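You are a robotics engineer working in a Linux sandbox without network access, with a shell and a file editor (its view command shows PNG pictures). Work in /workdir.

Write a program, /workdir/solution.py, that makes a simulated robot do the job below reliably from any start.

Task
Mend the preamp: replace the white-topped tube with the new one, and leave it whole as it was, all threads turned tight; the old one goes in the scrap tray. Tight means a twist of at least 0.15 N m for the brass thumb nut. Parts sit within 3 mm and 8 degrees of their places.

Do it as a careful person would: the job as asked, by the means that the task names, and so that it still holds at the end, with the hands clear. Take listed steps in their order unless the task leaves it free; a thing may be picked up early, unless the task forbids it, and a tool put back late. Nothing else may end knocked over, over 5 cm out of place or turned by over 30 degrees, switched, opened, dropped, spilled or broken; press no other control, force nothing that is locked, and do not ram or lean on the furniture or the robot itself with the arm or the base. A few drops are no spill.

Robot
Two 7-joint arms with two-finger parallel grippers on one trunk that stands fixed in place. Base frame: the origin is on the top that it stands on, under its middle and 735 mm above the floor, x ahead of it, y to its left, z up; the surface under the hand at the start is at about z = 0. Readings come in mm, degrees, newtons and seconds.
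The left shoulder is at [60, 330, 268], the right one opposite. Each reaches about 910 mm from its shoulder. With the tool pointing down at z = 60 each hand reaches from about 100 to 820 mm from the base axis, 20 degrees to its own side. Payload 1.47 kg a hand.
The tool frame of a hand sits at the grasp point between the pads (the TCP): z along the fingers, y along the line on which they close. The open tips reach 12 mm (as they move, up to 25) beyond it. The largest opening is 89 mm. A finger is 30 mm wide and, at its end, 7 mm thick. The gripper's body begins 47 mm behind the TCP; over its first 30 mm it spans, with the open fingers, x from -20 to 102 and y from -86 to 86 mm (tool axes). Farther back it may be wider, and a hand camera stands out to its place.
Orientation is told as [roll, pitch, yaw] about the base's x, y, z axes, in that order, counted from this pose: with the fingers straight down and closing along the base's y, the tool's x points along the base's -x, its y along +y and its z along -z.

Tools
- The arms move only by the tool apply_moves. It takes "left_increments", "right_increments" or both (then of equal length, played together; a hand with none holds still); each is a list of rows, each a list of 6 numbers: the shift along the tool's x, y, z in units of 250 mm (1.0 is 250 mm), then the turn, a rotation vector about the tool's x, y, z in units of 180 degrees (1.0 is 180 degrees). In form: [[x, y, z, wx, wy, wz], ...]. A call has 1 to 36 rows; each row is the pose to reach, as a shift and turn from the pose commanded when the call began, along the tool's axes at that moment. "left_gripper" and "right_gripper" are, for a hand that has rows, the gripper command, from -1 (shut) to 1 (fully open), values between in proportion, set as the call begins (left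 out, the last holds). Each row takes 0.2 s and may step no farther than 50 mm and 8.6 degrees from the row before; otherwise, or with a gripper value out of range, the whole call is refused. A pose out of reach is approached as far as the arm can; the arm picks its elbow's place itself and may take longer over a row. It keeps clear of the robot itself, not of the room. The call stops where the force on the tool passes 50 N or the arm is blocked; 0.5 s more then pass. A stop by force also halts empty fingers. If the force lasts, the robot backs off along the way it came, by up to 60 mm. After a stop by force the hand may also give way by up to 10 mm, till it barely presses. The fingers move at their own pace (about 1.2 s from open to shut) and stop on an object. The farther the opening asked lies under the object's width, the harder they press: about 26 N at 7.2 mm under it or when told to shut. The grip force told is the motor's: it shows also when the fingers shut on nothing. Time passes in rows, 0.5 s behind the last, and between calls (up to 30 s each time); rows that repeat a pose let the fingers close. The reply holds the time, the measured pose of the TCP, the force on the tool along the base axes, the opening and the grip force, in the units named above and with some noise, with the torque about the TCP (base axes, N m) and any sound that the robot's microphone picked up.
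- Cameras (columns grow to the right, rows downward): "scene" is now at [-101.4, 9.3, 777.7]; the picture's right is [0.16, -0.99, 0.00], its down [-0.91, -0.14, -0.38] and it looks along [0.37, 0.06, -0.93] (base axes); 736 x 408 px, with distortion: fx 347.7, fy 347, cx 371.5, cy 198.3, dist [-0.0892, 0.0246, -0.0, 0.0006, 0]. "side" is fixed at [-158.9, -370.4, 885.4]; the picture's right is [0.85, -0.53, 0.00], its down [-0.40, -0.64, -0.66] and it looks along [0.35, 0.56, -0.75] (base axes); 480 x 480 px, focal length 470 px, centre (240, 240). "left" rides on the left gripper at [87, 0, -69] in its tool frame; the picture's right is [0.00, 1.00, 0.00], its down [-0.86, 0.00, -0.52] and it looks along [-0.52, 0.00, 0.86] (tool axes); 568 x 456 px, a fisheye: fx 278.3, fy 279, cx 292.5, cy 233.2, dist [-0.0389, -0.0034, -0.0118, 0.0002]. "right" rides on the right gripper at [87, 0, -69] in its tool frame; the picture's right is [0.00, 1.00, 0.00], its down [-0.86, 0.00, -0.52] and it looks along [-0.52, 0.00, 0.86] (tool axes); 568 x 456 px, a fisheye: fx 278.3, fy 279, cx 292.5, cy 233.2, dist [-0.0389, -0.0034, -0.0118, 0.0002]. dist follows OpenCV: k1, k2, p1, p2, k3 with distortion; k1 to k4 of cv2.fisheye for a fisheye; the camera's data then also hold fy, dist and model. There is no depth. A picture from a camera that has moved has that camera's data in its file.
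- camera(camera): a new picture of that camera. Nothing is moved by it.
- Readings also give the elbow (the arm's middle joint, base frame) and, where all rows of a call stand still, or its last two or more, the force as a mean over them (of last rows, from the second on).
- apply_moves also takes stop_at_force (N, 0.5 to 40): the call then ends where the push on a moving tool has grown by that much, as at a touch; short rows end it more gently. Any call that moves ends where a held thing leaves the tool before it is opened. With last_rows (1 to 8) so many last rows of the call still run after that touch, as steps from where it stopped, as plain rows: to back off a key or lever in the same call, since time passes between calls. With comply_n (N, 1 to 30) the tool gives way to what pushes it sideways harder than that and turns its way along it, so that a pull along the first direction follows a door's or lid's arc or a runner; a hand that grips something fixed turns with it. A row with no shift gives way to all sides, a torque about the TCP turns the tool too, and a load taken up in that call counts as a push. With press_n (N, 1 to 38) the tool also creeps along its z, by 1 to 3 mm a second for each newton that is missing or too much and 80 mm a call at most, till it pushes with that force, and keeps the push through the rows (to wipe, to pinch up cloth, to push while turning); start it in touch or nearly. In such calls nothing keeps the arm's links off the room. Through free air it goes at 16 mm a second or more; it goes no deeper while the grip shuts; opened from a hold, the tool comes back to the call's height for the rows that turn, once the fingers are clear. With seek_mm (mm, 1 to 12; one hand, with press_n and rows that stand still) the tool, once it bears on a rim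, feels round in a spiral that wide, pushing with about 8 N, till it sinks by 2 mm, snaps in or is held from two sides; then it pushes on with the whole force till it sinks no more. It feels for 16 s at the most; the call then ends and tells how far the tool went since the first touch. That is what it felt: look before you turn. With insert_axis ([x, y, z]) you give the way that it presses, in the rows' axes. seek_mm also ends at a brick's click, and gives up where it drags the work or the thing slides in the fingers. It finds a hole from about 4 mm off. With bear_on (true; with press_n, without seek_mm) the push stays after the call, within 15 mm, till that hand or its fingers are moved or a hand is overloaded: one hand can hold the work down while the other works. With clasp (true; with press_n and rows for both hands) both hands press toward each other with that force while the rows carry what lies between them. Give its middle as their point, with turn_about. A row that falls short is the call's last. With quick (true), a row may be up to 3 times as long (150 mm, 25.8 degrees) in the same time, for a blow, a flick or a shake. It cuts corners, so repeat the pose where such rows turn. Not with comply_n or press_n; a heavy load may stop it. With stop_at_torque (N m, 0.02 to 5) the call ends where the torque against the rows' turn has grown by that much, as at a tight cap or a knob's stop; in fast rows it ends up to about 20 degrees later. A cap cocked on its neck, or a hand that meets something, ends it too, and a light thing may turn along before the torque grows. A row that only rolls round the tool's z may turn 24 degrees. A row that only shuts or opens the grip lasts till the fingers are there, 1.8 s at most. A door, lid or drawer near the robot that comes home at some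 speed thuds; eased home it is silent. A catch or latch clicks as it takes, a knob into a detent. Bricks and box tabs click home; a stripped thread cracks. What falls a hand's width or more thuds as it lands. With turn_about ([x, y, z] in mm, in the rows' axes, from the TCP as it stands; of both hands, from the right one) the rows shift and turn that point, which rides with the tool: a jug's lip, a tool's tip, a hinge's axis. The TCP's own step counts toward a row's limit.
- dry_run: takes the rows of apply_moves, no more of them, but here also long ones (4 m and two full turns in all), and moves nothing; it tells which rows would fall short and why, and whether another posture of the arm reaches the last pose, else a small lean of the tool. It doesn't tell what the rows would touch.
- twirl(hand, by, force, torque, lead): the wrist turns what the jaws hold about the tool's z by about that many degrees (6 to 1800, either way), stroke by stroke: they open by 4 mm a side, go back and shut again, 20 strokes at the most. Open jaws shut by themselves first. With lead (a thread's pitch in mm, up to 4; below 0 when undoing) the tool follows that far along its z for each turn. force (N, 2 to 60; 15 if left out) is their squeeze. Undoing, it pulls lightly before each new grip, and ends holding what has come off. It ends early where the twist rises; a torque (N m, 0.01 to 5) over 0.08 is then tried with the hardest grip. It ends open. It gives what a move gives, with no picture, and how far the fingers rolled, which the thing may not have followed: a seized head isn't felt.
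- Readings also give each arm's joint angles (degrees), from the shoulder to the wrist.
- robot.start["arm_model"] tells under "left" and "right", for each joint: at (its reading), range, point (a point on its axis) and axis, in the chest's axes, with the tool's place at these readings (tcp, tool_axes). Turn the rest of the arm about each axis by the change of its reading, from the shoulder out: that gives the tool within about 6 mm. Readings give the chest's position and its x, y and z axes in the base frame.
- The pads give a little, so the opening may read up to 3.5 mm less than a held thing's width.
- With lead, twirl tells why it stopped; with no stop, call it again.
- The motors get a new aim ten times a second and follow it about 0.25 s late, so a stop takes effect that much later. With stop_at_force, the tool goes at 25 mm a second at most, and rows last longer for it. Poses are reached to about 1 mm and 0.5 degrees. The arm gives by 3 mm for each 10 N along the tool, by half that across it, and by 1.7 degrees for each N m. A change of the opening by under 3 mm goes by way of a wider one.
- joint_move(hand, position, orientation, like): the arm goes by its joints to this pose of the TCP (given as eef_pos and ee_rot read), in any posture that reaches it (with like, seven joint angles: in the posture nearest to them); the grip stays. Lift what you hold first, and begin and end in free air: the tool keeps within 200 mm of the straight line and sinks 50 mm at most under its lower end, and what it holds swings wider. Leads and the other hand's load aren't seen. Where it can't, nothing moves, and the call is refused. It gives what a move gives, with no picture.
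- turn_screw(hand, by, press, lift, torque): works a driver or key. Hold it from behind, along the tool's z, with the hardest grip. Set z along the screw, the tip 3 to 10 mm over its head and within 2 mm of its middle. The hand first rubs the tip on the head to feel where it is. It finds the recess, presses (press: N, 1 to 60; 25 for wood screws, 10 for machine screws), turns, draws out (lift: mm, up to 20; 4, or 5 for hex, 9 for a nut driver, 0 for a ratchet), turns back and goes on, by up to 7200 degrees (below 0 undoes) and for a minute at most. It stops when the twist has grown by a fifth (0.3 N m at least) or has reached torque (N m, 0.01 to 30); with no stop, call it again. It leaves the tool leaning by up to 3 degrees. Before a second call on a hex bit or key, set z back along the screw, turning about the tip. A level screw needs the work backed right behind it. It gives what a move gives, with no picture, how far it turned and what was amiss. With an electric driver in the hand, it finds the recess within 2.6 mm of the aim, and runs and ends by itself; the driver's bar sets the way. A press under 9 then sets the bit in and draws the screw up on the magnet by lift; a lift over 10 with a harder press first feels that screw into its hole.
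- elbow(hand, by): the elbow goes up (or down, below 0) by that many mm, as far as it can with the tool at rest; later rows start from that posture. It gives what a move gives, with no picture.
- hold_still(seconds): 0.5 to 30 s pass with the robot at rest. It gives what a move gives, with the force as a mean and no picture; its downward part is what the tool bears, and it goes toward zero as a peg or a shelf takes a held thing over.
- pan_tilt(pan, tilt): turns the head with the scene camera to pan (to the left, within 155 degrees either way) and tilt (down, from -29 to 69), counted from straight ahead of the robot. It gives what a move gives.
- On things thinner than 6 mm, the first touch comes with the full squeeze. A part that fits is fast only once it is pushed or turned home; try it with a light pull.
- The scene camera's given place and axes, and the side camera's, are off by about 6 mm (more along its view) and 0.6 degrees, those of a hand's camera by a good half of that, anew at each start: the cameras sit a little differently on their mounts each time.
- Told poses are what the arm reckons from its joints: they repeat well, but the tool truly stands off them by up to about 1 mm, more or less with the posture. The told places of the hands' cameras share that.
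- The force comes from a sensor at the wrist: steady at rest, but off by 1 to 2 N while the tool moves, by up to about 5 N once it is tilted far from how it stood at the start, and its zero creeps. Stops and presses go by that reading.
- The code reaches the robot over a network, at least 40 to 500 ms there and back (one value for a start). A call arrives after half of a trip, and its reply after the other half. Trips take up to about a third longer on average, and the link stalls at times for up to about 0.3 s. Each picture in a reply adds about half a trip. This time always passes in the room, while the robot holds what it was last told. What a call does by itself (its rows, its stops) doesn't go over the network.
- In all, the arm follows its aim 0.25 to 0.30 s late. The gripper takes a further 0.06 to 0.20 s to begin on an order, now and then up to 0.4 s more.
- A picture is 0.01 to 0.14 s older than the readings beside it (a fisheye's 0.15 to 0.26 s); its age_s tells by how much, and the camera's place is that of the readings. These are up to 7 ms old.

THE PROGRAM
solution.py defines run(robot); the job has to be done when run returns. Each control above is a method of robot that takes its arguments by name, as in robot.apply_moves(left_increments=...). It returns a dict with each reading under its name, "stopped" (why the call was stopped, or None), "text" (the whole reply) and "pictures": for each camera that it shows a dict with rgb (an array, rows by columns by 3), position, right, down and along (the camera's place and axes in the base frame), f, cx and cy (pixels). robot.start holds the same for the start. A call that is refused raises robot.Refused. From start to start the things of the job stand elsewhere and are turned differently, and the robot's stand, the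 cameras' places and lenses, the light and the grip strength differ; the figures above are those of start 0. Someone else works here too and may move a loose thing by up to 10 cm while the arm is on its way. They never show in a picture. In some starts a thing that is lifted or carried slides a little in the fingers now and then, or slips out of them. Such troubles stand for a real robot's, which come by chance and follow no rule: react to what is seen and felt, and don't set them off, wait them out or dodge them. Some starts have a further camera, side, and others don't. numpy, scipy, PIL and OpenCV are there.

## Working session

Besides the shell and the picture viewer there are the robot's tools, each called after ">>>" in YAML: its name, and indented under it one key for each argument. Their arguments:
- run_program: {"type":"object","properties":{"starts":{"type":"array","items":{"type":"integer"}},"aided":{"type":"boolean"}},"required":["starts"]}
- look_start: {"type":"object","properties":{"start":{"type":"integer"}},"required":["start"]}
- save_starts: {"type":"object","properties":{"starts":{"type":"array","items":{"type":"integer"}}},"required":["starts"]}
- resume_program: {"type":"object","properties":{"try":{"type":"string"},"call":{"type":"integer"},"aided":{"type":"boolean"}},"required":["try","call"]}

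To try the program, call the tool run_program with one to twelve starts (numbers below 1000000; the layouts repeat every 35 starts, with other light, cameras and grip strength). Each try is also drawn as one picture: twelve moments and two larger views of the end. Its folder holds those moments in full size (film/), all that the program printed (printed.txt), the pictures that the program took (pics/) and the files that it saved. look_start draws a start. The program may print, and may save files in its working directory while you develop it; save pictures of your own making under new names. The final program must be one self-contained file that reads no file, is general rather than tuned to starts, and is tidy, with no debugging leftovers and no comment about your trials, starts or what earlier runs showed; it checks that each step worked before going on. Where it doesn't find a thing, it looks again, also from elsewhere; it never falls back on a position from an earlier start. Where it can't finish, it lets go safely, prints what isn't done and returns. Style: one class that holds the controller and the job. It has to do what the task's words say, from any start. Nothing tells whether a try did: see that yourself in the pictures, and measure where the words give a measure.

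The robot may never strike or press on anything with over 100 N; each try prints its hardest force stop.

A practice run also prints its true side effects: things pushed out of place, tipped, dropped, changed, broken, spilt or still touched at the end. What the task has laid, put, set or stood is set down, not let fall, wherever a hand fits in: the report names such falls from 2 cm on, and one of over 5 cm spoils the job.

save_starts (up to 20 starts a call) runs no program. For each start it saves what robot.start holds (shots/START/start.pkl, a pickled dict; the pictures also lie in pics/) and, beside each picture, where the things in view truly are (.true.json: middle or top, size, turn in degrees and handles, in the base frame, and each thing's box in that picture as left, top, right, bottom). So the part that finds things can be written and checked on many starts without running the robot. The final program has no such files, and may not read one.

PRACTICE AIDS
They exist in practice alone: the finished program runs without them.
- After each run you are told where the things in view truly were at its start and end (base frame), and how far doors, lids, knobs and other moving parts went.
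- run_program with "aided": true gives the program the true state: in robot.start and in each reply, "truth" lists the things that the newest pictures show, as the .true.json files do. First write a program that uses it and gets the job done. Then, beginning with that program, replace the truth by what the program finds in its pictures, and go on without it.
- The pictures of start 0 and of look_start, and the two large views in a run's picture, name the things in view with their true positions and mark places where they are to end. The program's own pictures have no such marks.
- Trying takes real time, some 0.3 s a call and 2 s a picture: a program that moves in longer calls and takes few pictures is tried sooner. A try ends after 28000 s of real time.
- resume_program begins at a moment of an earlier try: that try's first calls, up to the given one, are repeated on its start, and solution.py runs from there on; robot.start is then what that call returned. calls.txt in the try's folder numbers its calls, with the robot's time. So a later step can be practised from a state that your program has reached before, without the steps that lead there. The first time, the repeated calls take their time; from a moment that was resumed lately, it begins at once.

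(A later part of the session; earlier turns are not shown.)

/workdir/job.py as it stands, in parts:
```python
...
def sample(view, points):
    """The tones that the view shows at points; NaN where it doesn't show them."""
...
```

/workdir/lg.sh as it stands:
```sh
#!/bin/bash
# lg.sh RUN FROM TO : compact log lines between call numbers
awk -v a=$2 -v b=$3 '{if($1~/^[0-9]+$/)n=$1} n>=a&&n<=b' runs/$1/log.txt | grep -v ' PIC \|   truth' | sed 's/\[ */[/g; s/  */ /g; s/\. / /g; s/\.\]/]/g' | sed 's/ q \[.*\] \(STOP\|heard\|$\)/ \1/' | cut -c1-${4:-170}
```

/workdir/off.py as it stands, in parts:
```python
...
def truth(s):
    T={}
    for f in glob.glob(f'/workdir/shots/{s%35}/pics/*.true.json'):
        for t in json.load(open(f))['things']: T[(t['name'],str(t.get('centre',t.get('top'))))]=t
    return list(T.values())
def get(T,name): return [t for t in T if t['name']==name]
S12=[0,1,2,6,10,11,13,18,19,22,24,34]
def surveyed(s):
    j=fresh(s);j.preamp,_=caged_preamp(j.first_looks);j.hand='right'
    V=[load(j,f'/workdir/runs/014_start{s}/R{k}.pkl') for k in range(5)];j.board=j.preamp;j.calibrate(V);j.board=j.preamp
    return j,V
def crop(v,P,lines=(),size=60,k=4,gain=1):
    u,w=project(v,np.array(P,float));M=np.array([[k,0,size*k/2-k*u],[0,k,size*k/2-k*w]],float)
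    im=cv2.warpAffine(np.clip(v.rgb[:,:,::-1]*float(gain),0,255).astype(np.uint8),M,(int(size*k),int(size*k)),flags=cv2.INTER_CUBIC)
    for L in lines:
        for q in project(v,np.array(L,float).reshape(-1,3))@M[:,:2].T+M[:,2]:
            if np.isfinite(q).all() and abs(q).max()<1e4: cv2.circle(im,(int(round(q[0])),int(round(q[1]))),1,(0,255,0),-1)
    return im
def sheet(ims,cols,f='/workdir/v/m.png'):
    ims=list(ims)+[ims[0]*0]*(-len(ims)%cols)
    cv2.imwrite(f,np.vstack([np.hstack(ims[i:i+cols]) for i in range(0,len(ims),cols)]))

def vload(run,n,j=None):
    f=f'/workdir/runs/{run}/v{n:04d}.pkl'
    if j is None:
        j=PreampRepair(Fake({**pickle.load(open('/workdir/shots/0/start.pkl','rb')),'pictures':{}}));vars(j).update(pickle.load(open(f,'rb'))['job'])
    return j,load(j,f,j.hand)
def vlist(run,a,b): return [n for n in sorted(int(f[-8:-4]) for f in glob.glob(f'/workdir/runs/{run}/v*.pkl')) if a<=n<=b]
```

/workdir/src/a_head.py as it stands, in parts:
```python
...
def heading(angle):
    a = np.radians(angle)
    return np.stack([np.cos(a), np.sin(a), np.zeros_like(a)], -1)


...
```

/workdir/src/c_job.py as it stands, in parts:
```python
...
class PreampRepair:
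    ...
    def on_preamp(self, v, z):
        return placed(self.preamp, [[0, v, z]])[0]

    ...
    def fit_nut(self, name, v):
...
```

```bash
cd /workdir && ./lg.sh 020_start0 285 420 200
```

```text
285 t654 r 1 {'gripper': -1.0} [194.8 81.2 156.4] [0 -0 112] F [-0.7 -0.3 -0.3] Mz 0.03 w 23.3 
286 t657 r 8 [195 81.2 156.9] [-0 -0 -68] F [-0.2 0 -0.1] Mz 0.02 w 23.3 
287 t658 r 6 {'stop_at_force': 5} [195 81.1 156.9] [-0 -0 -68] F [-0.2 -0.3 -0.5] Mz 0.06 w 23.3 STOP stopped in row 4 (right hand): the force on the tool changed by as much as was asked; the commande
288 t660 r 1 [195 81 156.9] [-0 0 -68] F [-0.4 0 0 ] Mz 0.04 w 23.3 
289 t661 r 1 {'gripper': -0.24} [195.1 81 156.9] [-0 0 -68] F [-0.2 0.2 -0.2] Mz 0.03 w 34.4 
290 t664 r 8 [194.7 81 156.8] [-0 -0 112] F [-0.1 0.2 -0.1] Mz 0.03 w 34.4 
291 t666 r 1 {'gripper': -1.0} [194.8 81.2 157.1] [-0 -0 112] F [-0.2 0.2 0 ] Mz 0.03 w 23.3 
292 t669 r 8 [195.1 81 157.3] [0 0 -68] F [0 0 0.1] Mz 0.03 w 23.3 
293 t671 r 6 {'stop_at_force': 5} [194.9 80.6 162.4] [0 0 -68] F [-0.3 0.4 0 ] Mz 0.03 w 23.3 
294 t673 r 6 [194.7 80.3 179.4] [0 0 -68] F [-0.3 0.1 -0.1] Mz 0.01 w 23.3 
295 t675 r 4 [194.7 80.6 232.7] [0 0 -68] F [-0.1 0.2 -0.2] Mz 0.04 w 23.3 
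296 t677 r 2 [194.6 80.6 232.4] [0 0 -68] F [-0.1 -0.1 -0.5] Mz 0.04 w 23.3 
298 t681 r 7 [219.9 -26 107.2] [0 -0 -38] F [-0.3 0 -0.3] Mz 0.01 w 23.3 
299 t684 r 13 {'stop_at_force': 5} [218.9 -26.3 43.9] [0 0 -38] F [-0.1 0.1 -0.3] Mz 0.02 w 23.3 
300 t686 r 10 {'stop_at_force': 4} [218.9 -25.7 38.8] [0 0 -38] F [-0.4 -0.3 0.7] Mz 0.02 w 23.3 STOP stopped in row 5 (right hand): the force on the tool changed by as much as was asked; the commande
301 t688 r 1 {'gripper': -0.21} [218.9 -25.7 38.8] [0 0 -38] F [-0.4 0.1 0 ] Mz 0.03 w 35.5 
302 t690 r 5 [219.3 -26 108.8] [0 0 -38] F [-0.2 -0.1 0.1] Mz 0.02 w 35.5 
## take off the cage after call 302 19:10:54 preamp [194.8 149.1 -0 ]
304 t694 r 1 {'gripper': 1.0} [219.3 -25.9 108.6] [0 0 -38] F [-0.3 0.1 0.2] Mz 0.01 w 88.4 
305 t699 r 22 [176.1 85.3 240 ] [-0 0 48] F [-0.4 0.1 -0.2] Mz 0.02 w 88.4 
306 t701 r 5 [165.8 97.7 254.3] [0 0 60] F [-0.1 -0.1 -0.4] Mz 0.03 w 88.4 
307 t702 r 1 [165.8 97.6 254.3] [0 0 60] F [-0.3 -0.2 -0.3] Mz 0.03 w 88.4 
310 t709 r 19 [185.1 167.1 210 ] [-0 -0 -60] F [-0.3 0 -0.2] Mz 0.03 w 88.4 
311 t710 r 1 [185.1 167 210.1] [-0 -0 -60] F [-0.5 -0.2 0 ] Mz 0.03 w 88.4 
314 t716 r 18 [215 148.9 209.5] [0 -0 180] F [-0.4 0.5 -0.1] Mz 0.03 w 88.4 
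315 t717 r 1 [215.1 148.9 209.5] [0 -0 -180] F [-0.2 0.3 0 ] Mz 0.04 w 88.4 
 = fit_place [194.45, 147.88, 0.52] 0.44
318 t721 r 1 {'gripper': 0.75} [215.1 148.9 209.5] [0 -0 -180] F [-0.4 0.6 0.1] Mz 0.04 w 78.4 
319 t725 r 14 [194.3 147.5 191.9] [0 -0 -89] F [-0.2 0.1 0 ] Mz 0.03 w 78.4 
320 t726 r 1 [194.4 147.6 192.1] [0 -0 -89] F [-0.1 0.2 0.2] Mz 0.03 w 78.4 
322 t731 r 14 {'stop_at_force': 8} [194.8 147.8 121.7] [-0 -0 -89] F [-0.2 0.3 -0.2] Mz 0.04 w 78.4 
323 t733 r 1 {'gripper': -1.0} [194.8 148.5 122.5] [0 -0 -89] F [-0.3 0.3 0.1] Mz 0.03 w 55.9 
324 t736 r 6 [194.6 148.5 138.2] [0 -0 -89] F [0.2 0.4 -2 ] Mz 0.03 w 55.9 
325 t738 r 4 [194.2 147.3 192.6] [0 0 -89] F [-0.5 0.3 -1.9] Mz 0.04 w 55.9 
326 t739 r 4 [194.8 147.5 240.9] [0 0 -89] F [0 0.1 -1.6] Mz 0.03 w 55.9 
327 t741 r 2 [194.7 147.6 240.7] [0 0 -89] F [-0.1 0.1 -1.8] Mz 0.03 w 55.9 
329 t745 r 11 [158.4 -65.1 162.4] [0 0 -89] F [-0.3 0.1 -1.5] Mz 0.03 w 55.9 
330 t748 r 13 {'stop_at_force': 5} [159.2 -64.7 99.7] [0 0 -89] F [0.1 0.1 -1.4] Mz 0.05 w 55.9 
331 t750 r 10 {'stop_at_force': 4} [159.1 -64.7 96.8] [0 0 -89] F [-0.3 0.6 -1.5] Mz 0.04 w 55.9 STOP stopped in row 4 (right hand): the force on the tool changed by as much as was asked; the commande
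332 t752 r 1 {'gripper': 0.53} [159 -64.6 96.5] [0 0 -89] F [-0.5 0.4 -0.2] Mz 0.04 w 67.7 
333 t754 r 5 [159 -65.4 166.3] [0 0 -89] F [-0.6 0.4 -0.4] Mz 0.04 w 67.7 
## put the old tube in the tray after call 333 19:11:34 preamp [194.5 147.9 0.5]
335 t757 r 1 {'gripper': 1.0} [159 -65.3 166.2] [0 0 -89] F [-0.4 0.4 -0.2] Mz 0.04 w 88.4 
336 t760 r 13 [175.4 147.9 219.9] [0 -0 -0] F [0.3 0.2 -0.1] Mz 0.02 w 88.4 
337 t762 r 1 [175.3 147.6 219.7] [0 -0 -0] F [0 0.2 0.1] Mz 0.02 w 88.4 
340 t767 r 14 [195.2 168.3 219.5] [-0 -0 -90] F [-0.1 0.1 0.1] Mz 0.04 w 88.4 
341 t768 r 1 [195.2 168.1 219.4] [-0 -0 -90] F [0 0.4 0 ] Mz 0.04 w 88.4 
344 t773 r 14 [215.2 147.1 219.8] [-0 0 180] F [-0.3 0.8 0.1] Mz 0.02 w 88.4 
345 t775 r 1 [214.9 147.2 219.9] [-0 0 180] F [-0.3 0.7 0 ] Mz 0.04 w 88.4 
348 t780 r 15 [194.1 127.6 219.9] [0 0 90] F [0 1 0.2] Mz 0.02 w 88.4 
349 t782 r 1 [194.2 127.7 220.2] [0 -0 90] F [0 0.8 0 ] Mz 0.02 w 88.4 
 = fit_place [194.53, 148.25, 0.14] 0.79
 = whiteness 0.25
 = whiteness -0.95
352 t794 r 1 {'gripper': 0.01} [194.1 127.7 220.1] [0 -0 90] F [-0.4 0.4 0 ] Mz 0.03 w 44.8 
353 t800 r 22 [194.4 126.3 182 ] [6 -11 -118] F [0 0 -0.6] Mz 0.03 w 44.8 
354 t802 r 5 [194.6 125.7 175.1] [-0 -15 -90] F [-0.4 0.4 -0.3] Mz 0.06 w 44.8 
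355 t803 r 1 [194.6 125.6 175.2] [-0 -15 -90] F [-0.3 0.3 -0.3] Mz 0.06 w 44.8 
 = fit_tube [194.58, 121.0, 77.0] 0.22
357 t808 r 15 {'stop_at_force': 8} [195.2 125.3 104.5] [-0 -15 -90] F [-0.2 0.8 -0.2] Mz 0.06 w 44.8 
358 t810 r 1 {'gripper': -1.0} [195.1 125.4 104.8] [-0 -15 -90] F [-0.5 0.4 -0.1] Mz 0.08 w 26.6 
359 t812 r 6 [194.7 125.4 120.5] [0 -15 -90] F [-0.1 0.9 -1 ] Mz 0.06 w 26.6 heard: pop
360 t814 r 4 [194.9 125.2 174.7] [0 -15 -90] F [-0.2 0.2 -0.4] Mz 0.06 w 26.6 
362 t818 r 15 [229.4 -216.6 138.8] [0 -15 -90] F [-0.1 0.5 -0.9] Mz 0.05 w 26.6 
363 t820 r 1 [229.6 -216.3 139.1] [0 -15 -90] F [0 0.3 -0.7] Mz 0.04 w 26.6 
 = spot_tray {centre=[229.4, -219.85, 28.0]}
365 t824 r 13 {'stop_at_force': 5} [230 -215.2 75.7] [0 -15 -90] F [-0.3 0.3 -0.7] Mz 0.07 w 26.6 
366 t826 r 10 {'stop_at_force': 4} [230.4 -214.9 68.8] [0 -15 -90] F [0 0.5 0.5] Mz 0.05 w 26.6 STOP stopped in row 6 (right hand): the force on the tool changed by as much as was asked; the commanded
367 t828 r 1 {'gripper': -0.13} [230.4 -214.9 68.8] [0 -15 -90] F [-0.2 0.5 -0.1] Mz 0.05 w 38.9 
368 t830 r 5 [229.7 -215 138.9] [0 -15 -90] F [-0.5 0.3 -0.3] Mz 0.06 w 38.9 
370 t833 r 1 {'gripper': 1.0} [229.7 -215.1 138.7] [0 -15 -90] F [-0.5 0.4 -0.4] Mz 0.07 w 88.4 
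371 t836 r 9 [185.4 -140.1 141.1] [-0 -0 -60] F [-0.5 0.2 0.1] Mz 0.05 w 88.4 
372 t837 r 1 [185.5 -140.2 141.1] [-0 -0 -60] F [-0.3 0.2 -0.1] Mz 0.04 w 88.4 
375 t844 r 22 [301.4 -199.2 142 ] [0 -0 -162] F [-0.2 0.4 0 ] Mz 0.04 w 88.4 
376 t846 r 5 [320.5 -218.1 140.6] [0 -0 -180] F [0 0.3 -0.5] Mz 0.03 w 88.4 
377 t848 r 1 [320.4 -218.1 140.6] [0 -0 -180] F [-0.1 0.4 -0.7] Mz 0.03 w 88.4 
380 t854 r 19 [209.9 -253.1 160.5] [0 0 60] F [0.2 -0.1 0 ] Mz 0.05 w 88.4 
381 t855 r 1 [210 -252.9 160.6] [0 0 60] F [-0.2 0.1 -0.4] Mz 0.04 w 88.4 
 = spot_tube {centre=[230.41, -217.65, 41.0] axis=[0.0, 0.0, 1.0] score=0.3}
## fit the new tube after call 382 19:12:47 preamp [194.5 148.3 0.1]
384 t864 r 7 [256.2 -143.8 146 ] [-0 0 75] F [-0.3 0 -0.3] Mz 0.03 w 88.4 
385 t865 r 1 [256.2 -144 146 ] [-0 0 75] F [-0.4 0.1 -0.3] Mz 0.04 w 88.4 
388 t872 r 22 [343.5 6.5 180.2] [0 -0 -135] F [-0.7 0.1 -0.3] Mz 0.04 w 88.4 
389 t874 r 2 [343.4 5.4 146.5] [0 -0 -135] F [-0.7 0.5 -0.5] Mz 0.02 w 88.4 
390 t875 r 1 [343.5 5.5 146.7] [0 0 -135] F [-0.9 0.3 -0.7] Mz 0.03 w 88.4 
393 t882 r 22 [216.3 6.3 146.7] [0 0 -45] F [-0.2 0.4 0.2] Mz 0.03 w 88.4 
394 t883 r 1 [216.6 6.4 146.7] [0 0 -45] F [0 0.5 0.1] Mz 0.03 w 88.4 
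395 t884 r 1 [216.6 6.4 146.7] [0 0 -45] F [-0.2 0.7 0 ] Mz 0.03 w 88.4 
 = spot_tube {centre=[280.18, -58.5, 46.0] axis=[0.0, 0.0, 1.0] score=0.32}
 = mark_bearing 68.87
398 t890 r 1 {'gripper': 0.01} [216.6 6.4 146.7] [0 0 -45] F [-0.2 0.4 0.2] Mz 0.03 w 45.1 
399 t895 r 22 [265 -40.3 144.5] [-0 0 -132] F [-0.3 0.2 -0.2] Mz 0.04 w 45.1 
400 t898 r 9 [280 -58.2 143.7] [-0 0 -163] F [-0.6 0.5 -0.2] Mz 0.03 w 45.1 
401 t900 r 1 [279.9 -58.3 143.6] [-0 0 -163] F [-0.4 0.4 -0.2] Mz 0.02 w 45.1 
 = fit_tube [278.08, -58.02, 46.0] 0.28
403 t904 r 14 {'stop_at_force': 8} [279.8 -58.6 74.2] [-0 0 -163] F [0 0.4 -0.2] Mz 0.03 w 45.1 
404 t906 r 1 {'gripper': -1.0} [279.8 -58.6 74.4] [-0 0 -163] F [-0.2 0.3 0.1] Mz 0.03 w 27.4 
405 t908 r 6 [280.5 -58.4 90.2] [-0 0 -163] F [-0.6 0.4 -0.6] Mz 0.04 w 27.4 
406 t910 r 4 [279.8 -58.5 143.7] [0 -0 -163] F [-0.2 0 -0.8] Mz 0.03 w 27.4 
408 t917 r 22 [225.1 82.1 224.1] [-0 -0 -78] F [-0.2 0 -0.9] Mz 0.03 w 27.4 
409 t919 r 8 [194.5 122.2 205 ] [-0 0 -52] F [-0.5 -0.2 -0.7] Mz 0.03 w 26.6 
410 t920 r 1 [194.9 121.9 204.9] [-0 0 -52] F [-0.6 -0.1 -0.4] Mz 0.03 w 26.6 
 = fit_tube [196.06, 119.26, 173.97] 0.23
 = mark_bearing -172.92
412 t923 r 2 [193.9 125.9 207.9] [-0 0 -59] F [-0.2 0 -0.4] Mz 0.03 w 26.6 
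413 t928 r 19 {'stop_at_force': 5} [193.5 125.6 116.2] [-0 0 -59] F [0 0.7 2.8] Mz 0.02 w 26.6 
414 t930 r 6 {'stop_at_force': 4} [193.5 125.8 116.2] [-0 0 -59] F [-0.2 0.4 0.8] Mz 0.03 w 26.6 STOP stopped in row 3 (right hand): the force on the tool changed by as much as was asked; the commande
415 t938 r 10 {'press_n': 20, 'seek_mm': 4} [194.8 123 105.4] [0 0 -58] F [-0.3 -0.2 0.1] Mz 0.03 w 26.6 STOP stopped in row 10 (right hand): it sank and bears again, or is held from two sides; the co
416 t940 r 8 {'stop_at_force': 3} [194.8 122.9 105.4] [0 0 -58] F [-0.3 -0.2 -0.7] Mz 0.04 w 26.6 STOP stopped in row 3 (right hand): the force on the tool changed by as much as was asked; the command
417 t942 r 5 {'press_n': 15} [194.9 123.4 105.3] [0 -0 -58] F [-2.2 -7 13.6] Mz 0.06 w 26.6 
418 t944 r 1 {'gripper': -0.13} [194.9 123.3 105.3] [0 0 -58] F [-0.1 0.4 -0.2] Mz 0.03 w 38.9 
419 t946 r 5 [194.5 123 168.9] [0 0 -58] F [-0.5 0 -0.3] Mz 0.02 w 38.9 
!! the arm fell short
## draw back after call 419 19:13:46 preamp [194.5 148.3 0.1]
420 t948 r 5 [195.1 122.6 239.1] [0 0 -58] F [-0.4 0.4 -0.3] Mz 0.03 w 38.9 
## fit the new tube after call 420 19:13:47 preamp [194.5 148.3 0.1]
```

```bash
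cd /workdir && ./lg.sh 020_start0 420 500 150 | grep -v '^[0-9]* t[0-9]* r 1 \['; echo; awk '{if($1~/^[0-9]+$/)n=$1} n>=496' runs/020_start0/log.txt | grep -v truth | sed 's/\[ */[/g; s/  */ /g; s/\. / /g; s/\.\]/]/g' | grep -v '^[0-9]* t[0-9]* [rl] 1 \[' | grep -v PIC | cut -c1-230 | tail -50
```

```text
420 t948 r 5 [195.1 122.6 239.1] [0 0 -58] F [-0.4 0.4 -0.3] Mz 0.03 w 38.9 
## fit the new tube after call 420 19:13:47 preamp [194.5 148.3 0.1]
422 t951 r 1 {'gripper': 1.0} [194.9 122.6 238.9] [0 0 -58] F [-0.1 0.5 -0.1] Mz 0.03 w 88.8 
423 t954 r 9 [174.6 148.8 219.8] [-0 0 0] F [-0.3 0.4 0.1] Mz 0.03 w 88.8 
427 t961 r 14 [194.7 167.9 220.2] [0 0 -90] F [-0.4 0.2 -0.1] Mz 0.03 w 88.8 
431 t967 r 14 [214.1 148.2 220.2] [-0 0 -180] F [-0.4 0.3 0.1] Mz 0.02 w 88.8 
435 t974 r 15 [194.5 127.9 220.2] [-0 -0 90] F [-0.6 -0.1 0 ] Mz 0.02 w 88.8 
 = fit_place [194.53, 148.4, 0.2] 0.8
 = fit_tube [194.24, 122.01, 77.0] 0.19
 = mark_bearing 168.09
!! the new tube doesn't show in its socket
## draw back after call 437 19:14:02 preamp [194.5 148.4 0.2]
438 t978 r 3 [194.4 127.9 259.9] [-0 -0 90] F [-0.5 0.2 -0.1] Mz 0.03 w 88.8 
## fit the new tube after call 438 19:14:03 preamp [194.5 148.4 0.2]
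440 t981 r 3 [194.5 128.1 219.6] [0 0 90] F [-0.4 0.4 -0.2] Mz 0.02 w 88.8 
444 t988 r 15 [213.9 148.7 220.3] [0 -0 -180] F [-0.5 0.4 -0.4] Mz 0.02 w 88.8 
448 t994 r 14 [195 168.8 219.9] [0 -0 -90] F [-0.2 0.6 -0.1] Mz 0.02 w 88.8 
452 t1001 r 14 [174.9 148.5 219.9] [0 -0 0] F [-0.5 0.1 -0.6] Mz 0.03 w 88.8 
 = fit_place [194.53, 148.48, 0.27] 0.79
 = fit_tube [194.09, 122.1, 77.0] 0.2
 = mark_bearing 168.37
456 t1006 r 1 {'gripper': -0.06} [175 148.6 219.9] [0 -0 0] F [-0.7 0.5 -0.3] Mz 0.03 w 42.2 
457 t1011 r 16 [194.3 122.6 175.4] [0 0 -102] F [-0.4 -0.1 0.6] Mz 0.01 w 42.2 
458 t1015 r 15 {'stop_at_force': 8} [194.6 122.8 104.5] [0 0 -102] F [-0.3 0.2 0 ] Mz 0.03 w 42.2 
459 t1017 r 1 {'gripper': -1.0} [194.8 122.9 104.8] [0 0 -102] F [-0.5 0.2 0.1] Mz 0.04 w 26.6 
460 t1018 r 4 {'stop_at_torque': 0.15} [194.9 122.8 104.8] [0 0 -90] F [-0.4 0 0.1] Mz 0.02 w 26.6 
461 t1020 r 1 {'gripper': -0.13} [194.9 122.8 104.8] [0 0 -90] F [-0.4 0.3 -0.2] Mz 0.02 w 38.9 
462 t1022 r 5 [194.4 122 174.6] [0 0 -90] F [-0.4 0.1 -0.4] Mz 0.01 w 38.9 
464 t1025 r 1 {'gripper': 1.0} [194.4 122.1 174.4] [0 0 -90] F [-0.2 0.1 -0.2] Mz 0.01 w 88.8 
465 t1029 r 14 [174.1 148.8 219.9] [0 0 0] F [-0.5 0.3 0.1] Mz 0.02 w 88.8 
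469 t1036 r 14 [195 168.7 219.7] [-0 -0 -90] F [-0.5 0.2 -0.2] Mz 0.02 w 88.8 
473 t1042 r 14 [215 148.3 220.3] [-0 -0 -180] F [-0.6 0.1 -0.1] Mz 0.03 w 88.8 
477 t1049 r 15 [194.4 128.3 219.8] [-0 -0 90] F [-0.2 0.8 -0.4] Mz 0.01 w 88.8 
 = fit_place [194.6, 148.48, 0.14] 0.79
 = fit_tube [194.95, 121.9, 77.0] 0.18
 = mark_bearing -178.81
!! the new tube doesn't show in its socket
## draw back after call 479 19:14:44 preamp [194.6 148.5 0.1]
480 t1054 r 4 [194.8 128.2 260.5] [-0 -0 90] F [-0.5 -0.1 0.1] Mz 0.02 w 88.8 
## fit the new tube after call 480 19:14:45 preamp [194.6 148.5 0.1]
482 t1056 r 3 [194 128.6 219.6] [0 0 90] F [-0.6 0.4 0 ] Mz 0.02 w 88.8 
486 t1063 r 15 [215 148.5 220.4] [0 -0 180] F [-0.4 -0.1 -0.5] Mz 0.01 w 88.8 
490 t1070 r 14 [194.2 168.8 220 ] [-0 0 -90] F [-0.5 0.2 -0.2] Mz 0.0 w 88.8 
494 t1077 r 14 [174.4 148 219.2] [0 0 -0] F [-0.2 0.4 -0.2] Mz 0.02 w 88.8 
 = fit_place [194.45, 148.4, 0.14] 0.79
 = fit_tube [195.75, 121.74, 77.0] 0.2
 = mark_bearing -178.45
## put the cage back after call 496 19:15:00 preamp [194.5 148.4 0.1]
498 t1086 r 22 [228.5 48.4 197.5] [0 0 -86] F [0 0.6 0.1] Mz 0.02 w 88.8 
499 t1092 r 22 [248.3 -55.9 159.9] [-0 0 -172] F [-0.3 0.3 0 ] Mz 0.01 w 88.8 
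500 t1093 r 3 [249.1 -65.4 155.3] [-0 0 -180] F [-0.5 0.4 -0.2] Mz 0.01 w 88.8 

498 t1086 r 22 [228.5 48.4 197.5] [0 0 -86] F [0 0.6 0.1] Mz 0.02 w 88.8 q [22 -12 42 132 9 57 -36] 
499 t1092 r 22 [248.3 -55.9 159.9] [-0 0 -172] F [-0.3 0.3 0 ] Mz 0.01 w 88.8 q [12 -29 43 149 24 55 28] 
500 t1093 r 3 [249.1 -65.4 155.3] [-0 0 -180] F [-0.5 0.4 -0.2] Mz 0.01 w 88.8 q [10 -31 43 151 25 55 34] 
 = spot_cage None
 = spot_cage {centre=[199.85, -55.88, 93.0] place=[199.85, -55.88, 3.64] score=0.54}
504 t1102 r 3 [290 -55.6 193.4] [0 0 -180] F [-0.6 0.4 0 ] Mz 0.02 w 88.8 q [5 -26 42 142 19 60 34] 
508 t1110 r 22 [186.9 10.3 193.6] [0 -0 -86] F [-0.6 0.5 0 ] Mz 0.02 w 88.8 q [30 -23 37 141 16 59 -38] 
509 t1112 r 7 [154.9 22.4 193.4] [-0 -0 -60] F [-0.6 -0.2 0.1] Mz 0.02 w 88.8 q [37 -22 35 140 15 59 -58] 
 = spot_cage None
 = spot_cage None
513 t1125 r 10 [174.6 148.4 223.3] [0 0 0] F [-0.3 0.3 -0.1] Mz 0.01 w 88.8 q [40 6 38 112 -4 63 -101] 
517 t1132 r 14 [194.6 168.5 222.9] [0 0 -90] F [-0.4 0.3 0.1] Mz 0.02 w 88.8 q [46 10 31 107 -6 64 -11] 
521 t1138 r 14 [214.5 147.9 223.4] [0 0 180] F [-0.5 -0.2 -0.2] Mz 0.02 w 88.8 q [49 7 24 110 -3 64 75] 
525 t1145 r 15 [194.2 128.5 223.2] [-0 0 90] F [-0.5 -0.3 0.1] Mz 0.02 w 88.8 q [52 2 22 116 -1 63 165] 
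 = spot_cage None
529 t1173 r 22 [352.3 -13 354.4] [-0 -0 -146] F [-0.5 0.5 0.1] Mz 0.02 w 88.8 q [41 -9 6 106 1 83 13] 
530 t1174 r 3 [361.1 -29.6 366 ] [-0 0 -135] F [-0.6 0.3 -0.1] Mz 0.01 w 88.8 q [41 -10 4 105 1 85 -1] 
531 t1177 r J [357.7 -438.8 378.9] [0 -0 160] F [-0.9 0.2 0.3] Mz 0.01 w 88.8 q [-20 -30 0 120 0 90 0] 
532 t1182 l J [385.6 482.3 421.4] [0 -0 -155] F [-0.3 0.3 0 ] Mz 0.0 w 88.8 q [-25 -20 0 105 0 95 0] 
534 t1188 l 22 [194 170.3 221.6] [0 0 -90] F [-0.3 0.1 0.2] Mz 0.0 w 88.8 q [-10 -78 38 157 38 97 95] 
538 t1195 l 14 [213.2 148.5 222 ] [-0 -0 180] F [-0.4 0.5 -0.2] Mz 0.0 w 88.8 q [11 -58 30 155 26 80 23] 
542 t1203 l 22 [193.9 128.5 222.3] [-0 -0 90] F [-0.1 0.2 -0.1] Mz 0.0 w 88.8 q [37 -50 16 156 13 74 -47] 
547 t1211 l 14 [174.2 148.9 223 ] [-0 0 0] F [0 0 -0.2] Mz 0.0 w 88.8 q [61 -56 -3 160 -2 76 -120] 
 = spot_cage None
!! the cage isn't to be seen
## draw back after call 549 19:16:49 preamp [194.5 148.4 0.1]
550 t1230 l 3 [174.6 148.9 260.2] [-0 0 0] F [0.3 0.1 -0.2] Mz 0.0 w 88.8 q [62 -56 -3 153 -2 82 -120] 
## put the cage back after call 550 19:16:55 preamp [194.5 148.4 0.1]
551 dry left hand would fall short: row 16, 17, 18, 19 (row 16: the arm would meet the robot's body; short by 10.0 mm and 117.0 degrees; another posture of the arm reaches the last pose)
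!! there is no clear way for the arm
## draw back after call 551 19:16:57 preamp [194.5 148.4 0.1]
552 t1233 l 2 [174.7 149 260 ] [-0 0 0] F [-0.4 -0.4 0 ] Mz 0.0 w 88.8 q [62 -56 -3 154 -2 82 -120] 
## put the cage back after call 552 19:16:57 preamp [194.5 148.4 0.1]
553 dry left hand would fall short: row 16, 17, 18, 19 (row 16: the arm would meet the robot's body; short by 10.0 mm and 117.0 degrees; another posture of the arm reaches the last pose)
!! there is no clear way for the arm
## draw back after call 553 19:16:58 preamp [194.5 148.4 0.1]
554 t1235 l 2 [174.7 149 260 ] [-0 0 0] F [-0.1 -0.1 0 ] Mz -0.01 w 88.8 q [62 -56 -3 154 -2 82 -120] 
## put the cage back after call 554 19:16:59 preamp [194.5 148.4 0.1]
555 dry left hand would fall short: row 16, 17, 18, 19 (row 16: the arm would meet the robot's body; short by 10.0 mm and 117.0 degrees; another posture of the arm reaches the last pose)
!! there is no clear way for the arm
## draw back after call 555 19:17:00 preamp [194.5 148.4 0.1]
556 t1237 l 2 [174.7 149 260 ] [-0 0 0] F [-0.4 -0.1 -0.1] Mz 0.0 w 88.8 q [62 -56 -3 154 -2 82 -120] 
## put the cage back after call 556 19:17:01 preamp [194.5 148.4 0.1]
557 dry left hand would fall short: row 16, 17, 18, 19 (row 16: the arm would meet the robot's body; short by 10.0 mm and 117.0 degrees; another posture of the arm reaches the last pose)
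!! there is no clear way for the arm
## draw back after call 557 19:17:02 preamp [194.5 148.4 0.1]
558 t1239 l 2 [174.7 149 260 ] [-0 0 0] F [-0.4 0 -0.1] Mz 0.0 w 88.8 q [62 -56 -3 154 -2 82 -120] 
## move the hands clear after call 558 19:17:03 preamp [194.5 148.4 0.1]
559 dry left hand would fall short: row 16, 17, 18, 19 (row 16: the arm would meet the robot's body; short by 10.0 mm and 117.0 degrees; another posture of the arm reaches the last pose)
!! there is no clear way for the arm
```

```bash
cd /workdir && cat > t1.py <<'E'
from off import *
for s in range(35):
    T=truth(s);c=get(T,[t['name'] for t in T if 'cage' in t['name']][0])[0];C=np.array(c.get('centre',c.get('top')))
    if s==0:
        for t in T: print({k:v for k,v in t.items() if k not in('box',)})
    o=[]
    for t in T:
        n=t['name']
        if 'tray' in n or 'shirt' in n or 'leaf' in n or 'new' in n:
            p=np.array(t.get('centre',t.get('top')));o.append(f"{n[:6]}({p[0]-C[0]:.0f},{p[1]-C[1]:.0f},z{p[2]:.0f} y{t.get('yaw')} {t.get('size') if 'shirt' in n else ''})".replace('.0','').replace(' )',')').replace(', ',','))
    print(s,C[:2].astype(int),*sorted(o))
E
python3 t1.py | cut -c1-260; grep truth runs/020_start0/log.txt | sed -n '2p;6,9p' | cut -c1-520
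```

```text
{'name': 'tube cage', 'centre': [195.0, 150.0, 81.0], 'size': [166.0, 56.0, 84.0], 'yaw': -90.0, 'tilt': 0, 'foot_top_z': [39.0, 123.0]}
{'name': 'tube', 'centre': [195.0, 176.0, 77.0], 'size': [30.0, 30.0, 74.0], 'yaw': -90.0, 'tilt': 0, 'foot_top_z': [40.0, 114.0]}
{'name': 'tube', 'centre': [87.0, 220.0, 37.0], 'size': [30.0, 30.0, 74.0], 'yaw': 159.0, 'tilt': 0, 'foot_top_z': [0.0, 74.0]}
{'name': 'brass thumb nut', 'centre': [195.0, 218.0, 129.0], 'size': [25.0, 25.0, 13.0], 'yaw': -90.0, 'tilt': 0, 'foot_top_z': [123.0, 136.0]}
{'name': 'brass thumb nut', 'centre': [195.0, 82.0, 129.0], 'size': [25.0, 25.0, 13.0], 'yaw': -90.0, 'tilt': 0, 'foot_top_z': [123.0, 136.0]}
{'name': 'white-topped tube', 'centre': [195.0, 124.0, 77.0], 'size': [30.0, 30.0, 74.0], 'yaw': -90.0, 'tilt': 0, 'foot_top_z': [40.0, 114.0]}
{'name': 'scrap tray', 'top': [229.0, -220.0, 4.0], 'size': [76.0, 106.0], 'yaw': -89.0}
{'name': 'teal band t-shirt', 'centre': [405.0, 572.0, 36.0], 'corners': [[457.0, 467.0, 5.0], [497.0, 544.0, 13.0], [344.0, 675.0, 6.0], [309.0, 590.0, 11.0]], 'top_z': 125.0, 'own_corners': [[326.0, 572.0, 2.0], [398.0, 583.0, 2.0], [452.0, 479.0, 1.0], [350
{'name': 'preamp leaflet', 'centre': [511.0, 132.0, 133.0], 'size': [420.0, 193.0, 265.0], 'yaw': -94.0, 'tilt': 0, 'foot_top_z': [0.0, 265.0]}
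{'name': 'tube preamp', 'centre': [219.0, 150.0, 72.0], 'size': [210.0, 162.0, 126.0], 'yaw': -90.0, 'tilt': 0, 'foot_top_z': [9.0, 135.0]}
{'name': 'preamp board', 'centre': [225.0, 150.0, 12.0], 'size': [480.0, 180.0, 23.0], 'yaw': -90.0, 'tilt': 0, 'foot_top_z': [0.0, 23.0]}
0 [195 150] preamp(316,-18,z133 y-94) scrap (34,-370,z4 y-89) teal b(210,422,z36 yNone None)
1 [195 150] orange(200,-422,z36 yNone None) preamp(300,-46,z133 y-75) scrap (34,-348,z4 y-108) teal b(210,422,z36 yNone None)
2 [245 200] orange(200,-422,z36 yNone None) preamp(284,18,z133 y-96) scrap (-6,-435,z4 y-82) teal b(210,422,z36 yNone None)
3 [245 200] orange(200,-422,z36 yNone None) preamp(259,10,z133 y-91) scrap (-16,-438,z4 y-93) teal b(210,422,z36 yNone None)
4 [245 200] preamp(266,18,z133 y-92) scrap (2,-405,z4 y-91) teal b(210,422,z36 yNone None)
5 [245 200] orange(200,-422,z36 yNone None) preamp(312,-35,z133 y-92) scrap (15,-428,z4 y-77) teal b(210,422,z36 yNone None)
6 [195 150] preamp(296,-41,z133 y-89) scrap (26,-363,z4 y-86) teal b(210,422,z36 yNone None)
7 [245 200] orange(200,-422,z36 yNone None) preamp(284,-18,z133 y-103) scrap (-23,-440,z4 y-95) teal b(210,422,z36 yNone None)
8 [245 200] orange(200,-422,z36 yNone None) preamp(264,5,z133 y-86) scrap (6,-424,z4 y-73) teal b(210,422,z36 yNone None)
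9 [245 200] orange(200,-422,z36 yNone None) preamp(328,-32,z133 y-81) scrap (-3,-431,z4 y-114) teal b(210,422,z36 yNone None)
10 [245 250] orange(200,-422,z36 yNone None) preamp(299,-33,z133 y-86) scrap (-1,-444,z14 y-109) scrap (-1,-444,z4 y-109) teal b(210,422,z36 yNone None)
11 [245 200] orange(200,-422,z36 yNone None) preamp(241,50,z133 y-89) scrap (9,-432,z4 y-78) teal b(210,422,z36 yNone None)
12 [195 150] preamp(296,-56,z133 y-82) scrap (30,-377,z4 y-82) teal b(210,422,z36 yNone None)
13 [245 200] orange(200,-422,z36 yNone None) preamp(302,4,z133 y-82) scrap (35,-436,z14 y-85) scrap (35,-436,z4 y-85) teal b(210,422,z36 yNone None)
14 [245 200] orange(200,-422,z36 yNone None) preamp(278,28,z133 y-103) scrap (7,-416,z14 y-84) scrap (7,-416,z4 y-84) teal b(210,422,z36 yNone None)
15 [245 200] preamp(324,-93,z133 y-90) scrap (-30,-412,z4 y-94) teal b(210,422,z36 yNone None)
16 [245 200] orange(200,-422,z36 yNone None) preamp(296,-71,z133 y-101) scrap (-42,-425,z4 y-102) teal b(210,422,z36 yNone None)
17 [245 200] orange(200,-422,z36 yNone None) preamp(255,-103,z133 y-92) scrap (16,-414,z4 y-95) teal b(210,422,z36 yNone None)
18 [195 150] orange(200,-422,z36 yNone None) preamp(310,-52,z133 y-89) scrap (28,-441,z4 y-96) teal b(210,422,z36 yNone None)
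19 [245 200] orange(200,-422,z36 yNone None) preamp(265,32,z133 y-84) scrap (-13,-438,z4 y-109) teal b(210,422,z36 yNone None)
20 [245 200] orange(200,-422,z36 yNone None) preamp(283,-62,z133 y-92) scrap (10,-412,z4 y-94) teal b(210,422,z36 yNone None)
21 [245 200] orange(200,-422,z36 yNone None) preamp(307,-92,z133 y-103) scrap (2,-426,z4 y-69) teal b(210,422,z36 yNone None)
22 [245 200] preamp(258,-91,z133 y-91) scrap (12,-427,z4 y-113) teal b(210,422,z36 yNone None)
23 [195 150] preamp(307,-87,z133 y-73) scrap (20,-438,z4 y-84) teal b(210,422,z36 yNone None)
24 [245 200] preamp(275,22,z133 y-101) scrap (-44,-417,z4 y-83) teal b(210,422,z36 yNone None)
25 [245 200] preamp(265,-58,z133 y-89) scrap (0,-418,z4 y-94) teal b(210,422,z36 yNone None)
26 [245 200] preamp(267,-21,z133 y-88) scrap (35,-394,z4 y-105) teal b(210,422,z36 yNone None)
27 [245 200] orange(200,-422,z36 yNone None) preamp(249,-90,z133 y-87) scrap (14,-415,z4 y-78) teal b(210,422,z36 yNone None)
28 [245 200] orange(200,-422,z36 yNone None) preamp(260,10,z133 y-89) scrap (33,-428,z14 y-98) scrap (33,-428,z4 y-98) teal b(210,422,z36 yNone None)
29 [245 200] preamp(311,-86,z133 y-78) scrap (-23,-444,z4 y-68) teal b(210,422,z36 yNone None)
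30 [245 200] preamp(291,-77,z133 y-86) scrap (9,-442,z4 y-101) teal b(210,422,z36 yNone None)
31 [245 200] orange(200,-422,z36 yNone None) preamp(290,-39,z133 y-85) scrap (-12,-445,z4 y-105) teal b(210,422,z36 yNone None)
32 [245 200] preamp(309,-62,z133 y-99) scrap (-45,-439,z4 y-109) teal b(210,422,z36 yNone None)
33 [245 200] preamp(259,10,z133 y-96) scrap (23,-432,z4 y-103)
34 [245 200] orange(200,-422,z36 yNone None) preamp(261,39,z133 y-89) scrap (-31,-444,z4 y-72) teal b(210,422,z36 yNone None)
   truth [(tube cage, 195, 150, 81, -90, 0), (tube, 195, 176, 77, -90, 0), (tube, 87, 220, 37, 159, 0), (brass thu, 195, 218, 129, -90, 0), (brass thu, 195, 82, 129, -90, 0), (white-top, 195, 124, 77, -90, 0), (scrap tra, 229, -220, 4, -89, None), (tube prea, 219, 150, 72, -90, 0), (preamp bo, 225, 150, 12, -90, 0)]
   truth [(tube cage, 195, 150, 81, -90, 0), (tube, 195, 176, 77, -90, 0), (tube, 281, -57, 46, 157, 0), (brass thu, 195, 218, 129, -90, 0), (brass thu, 195, 82, 129, -90, 0), (white-top, 195, 124, 77, -90, 0), (scrap tra, 229, -220, 4, -89, None), (tube prea, 219, 150, 72, -90, 0), (preamp bo, 225, 150, 12, -90, 0), (scrap tra, 229, -220, 14, -89, 0)]
   truth [(tube cage, 195, 149, 81, -90, 0), (tube, 195, 175, 77, -90, 0), (tube, 281, -57, 46, 157, 0), (brass thu, 243, 11, 16, -117, 0), (brass thu, 195, 81, 129, -90, 0), (white-top, 195, 123, 77, -90, 0), (scrap tra, 229, -220, 4, -89, None), (tube prea, 219, 149, 72, -90, 0), (preamp bo, 225, 150, 12, -90, 0), (scrap tra, 229, -220, 14, -89, 0)]
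   truth [(tube cage, 195, 150, 81, -90, 0), (tube, 195, 176, 77, -90, 0), (tube, 281, -57, 46, 157, 0), (brass thu, 244, 11, 16, -117, 0), (brass thu, 220, -25, 16, 119, 0), (white-top, 195, 124, 77, -90, 0), (scrap tra, 229, -220, 4, -89, None), (tube prea, 219, 150, 72, -90, 0), (preamp bo, 225, 150, 12, -90, 0), (scrap tra, 229, -220, 14, -89, 0)]
   truth [(tube cage, 154, -66, 49, -89, 7), (tube, 195, 176, 77, -90, 0), (tube, 281, -57, 46, 157, 0), (brass thu, 244, 11, 16, -117, 0), (brass thu, 220, -25, 16, 119, 0), (white-top, 195, 124, 77, -90, 0), (scrap tra, 229, -220, 4, -89, None), (scrap tra, 229, -220, 14, -89, 0), (tube prea, 219, 150, 72, -90, 0), (preamp bo, 225, 150, 12, -90, 0)]
```

```bash
cd /workdir && cat > t2.py <<'E'
from off import *
ring=heading(np.arange(0,360,15.))
def show(tag,v,top):
    top,sc=fit_nut([v],top,(8,8,0))
    f=np.nanmean(np.vstack([sample(v,top+ring*r) for r in(5.5,8,11)]),0);h=np.nanmean(sample(v,top+ring*2.9),0);b=np.nanmean(sample(v,top+ring*14),0)
    print(tag,f'sc {sc:.2f} face',f,'hub',h[0].round(2),'beyond',b,'cast %.2f lvl %.2f'%(v.cast,v.level), 'med',np.nanmedian(v.tones[::4,::4,1:].reshape(-1,2),0))
    return crop(v,top,size=50,k=2.4)
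ims=[]
for n in vlist('020_start0',0,80)[:12]:
    j,v=vload('020_start0',n)
    if j.preamp is None: continue
    ims.append(show(f'020 {n} {j.hand}',v,np.array([194.5,81,136])))
for s in S12:
    j,V=surveyed(s)
    for k in(1,3): ims.append(show(f'{s} {k}',V[k],j.on_preamp(-68,136)))
sheet(ims,12)
E
python3 t2.py
```

```text
020 8 left sc 0.70 face [4.28 0.26 1.07] hub 3.77 beyond [3.66 0.04 0.09] cast -0.01 lvl 4.69 med [0.08 0.16]
020 13 left sc 0.62 face [5.55 0.   0.03] hub 5.39 beyond [4.62 0.11 0.44] cast -0.01 lvl 4.69 med [0.1 0.2]
020 17 left sc 0.36 face [4.58 0.21 0.93] hub 4.48 beyond [3.87 0.15 0.43] cast -0.01 lvl 4.63 med [0.07 0.16]
020 26 right sc 0.51 face [4.28 0.27 1.02] hub 3.91 beyond [3.73 0.02 0.03] cast 0.00 lvl 4.69 med [0.1  0.16]
020 30 right sc 0.30 face [5.44 0.01 0.08] hub 5.33 beyond [4.41 0.13 0.43] cast 0.00 lvl 4.65 med [0.12 0.21]
020 34 right sc 0.24 face [4.53 0.23 0.92] hub 4.5 beyond [3.93 0.13 0.33] cast 0.00 lvl 4.64 med [0.1  0.17]
020 38 right sc 0.30 face [4.26 0.25 1.  ] hub 4.19 beyond [3.75 0.11 0.29] cast 0.00 lvl 4.65 med [0.11 0.2 ]
020 50 left sc 0.71 face [4.29 0.26 1.07] hub 3.75 beyond [3.68 0.03 0.09] cast -0.01 lvl 4.70 med [0.08 0.16]
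020 55 left sc 0.64 face [5.55 0.   0.02] hub 5.42 beyond [4.66 0.11 0.43] cast -0.01 lvl 4.72 med [0.1 0.2]
020 59 left sc 0.31 face [4.71 0.21 0.93] hub 4.7 beyond [4.   0.15 0.47] cast -0.01 lvl 4.75 med [0.07 0.16]
020 68 right sc 0.35 face [4.31 0.25 1.  ] hub 4.15 beyond [3.79 0.12 0.31] cast 0.00 lvl 4.68 med [0.11 0.2 ]
020 72 right sc 0.20 face [4.66 0.23 0.9 ] hub 4.62 beyond [4.09 0.13 0.33] cast 0.00 lvl 4.75 med [0.1  0.16]
0 1 sc 0.75 face [4.54 0.26 1.02] hub 3.89 beyond [3.85 0.04 0.08] cast 0.00 lvl 4.77 med [0.09 0.16]
0 3 sc 0.38 face [5.47 0.   0.01] hub 5.29 beyond [4.52 0.12 0.41] cast 0.00 lvl 4.60 med [0.11 0.19]
1 1 sc 0.77 face [4.37 0.28 1.1 ] hub 3.85 beyond [3.64 0.08 0.14] cast 0.01 lvl 4.58 med [0.11 0.19]
1 3 sc 0.68 face [5.55 0.01 0.04] hub 5.36 beyond [4.52 0.16 0.49] cast 0.01 lvl 4.57 med [0.13 0.22]
2 1 sc 0.76 face [4.4  0.27 1.05] hub 3.79 beyond [3.66 0.05 0.07] cast 0.01 lvl 4.58 med [0.1  0.16]
2 3 sc 0.70 face [5.55 0.   0.02] hub 5.39 beyond [4.63 0.15 0.46] cast 0.01 lvl 4.64 med [0.12 0.19]
6 1 sc 0.80 face [4.29 0.26 1.05] hub 3.62 beyond [3.53 0.05 0.09] cast 0.01 lvl 4.54 med [0.09 0.16]
6 3 sc 0.10 face [5.38 0.03 0.04] hub 5.14 beyond [4.3  0.13 0.49] cast 0.01 lvl 4.47 med [0.12 0.19]
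10 1 sc 0.79 face [4.54 0.24 1.03] hub 3.91 beyond [3.83 0.04 0.09] cast -0.01 lvl 4.77 med [0.08 0.17]
10 3 sc 0.71 face [5.55 0.   0.02] hub 5.38 beyond [4.6  0.12 0.47] cast -0.01 lvl 4.67 med [0.1  0.19]
11 1 sc 0.82 face [4.33 0.24 1.09] hub 3.69 beyond [3.61 0.04 0.11] cast -0.02 lvl 4.57 med [0.08 0.18]
11 3 sc 0.50 face [5.5  0.01 0.06] hub 5.31 beyond [4.41 0.13 0.47] cast -0.02 lvl 4.45 med [0.08 0.2 ]
13 1 sc 0.75 face [4.29 0.24 1.03] hub 3.77 beyond [3.56 0.04 0.08] cast -0.00 lvl 4.53 med [0.08 0.15]
13 3 sc 0.07 face [5.38 0.   0.02] hub 5.19 beyond [4.41 0.1  0.4 ] cast -0.01 lvl 4.42 med [0.1  0.18]
18 1 sc 0.77 face [4.54 0.3  1.06] hub 3.76 beyond [3.84 0.08 0.1 ] cast 0.03 lvl 4.79 med [0.13 0.19]
18 3 sc 0.64 face [5.53 0.02 0.04] hub 5.28 beyond [4.56 0.16 0.52] cast 0.03 lvl 4.71 med [0.15 0.22]
19 1 sc 0.78 face [4.28 0.23 1.03] hub 3.64 beyond [3.56 0.01 0.04] cast -0.00 lvl 4.49 med [0.07 0.13]
19 3 sc 0.28 face [ 5.43 -0.01  0.  ] hub 5.22 beyond [4.41 0.1  0.46] cast -0.00 lvl 4.48 med [0.08 0.16]
22 1 sc 0.83 face [4.53 0.27 1.08] hub 3.74 beyond [3.8  0.05 0.12] cast -0.00 lvl 4.73 med [0.09 0.19]
22 3 sc 0.71 face [5.55 0.   0.02] hub 5.35 beyond [4.59 0.16 0.55] cast -0.01 lvl 4.64 med [0.11 0.22]
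24 1 sc 0.69 face [4.53 0.2  1.01] hub 4.22 beyond [3.82 0.   0.13] cast -0.05 lvl 4.74 med [0.02 0.15]
24 3 sc 0.56 face [ 5.54 -0.01  0.02] hub 5.4 beyond [4.68 0.06 0.34] cast -0.05 lvl 4.58 med [0.03 0.17]
34 1 sc 0.80 face [4.3  0.26 1.03] hub 3.4 beyond [3.63 0.03 0.03] cast 0.02 lvl 4.56 med [0.1  0.14]
34 3 sc 0.64 face [5.53 0.02 0.04] hub 5.24 beyond [4.4  0.13 0.48] cast 0.02 lvl 4.52 med [0.11 0.17]
```

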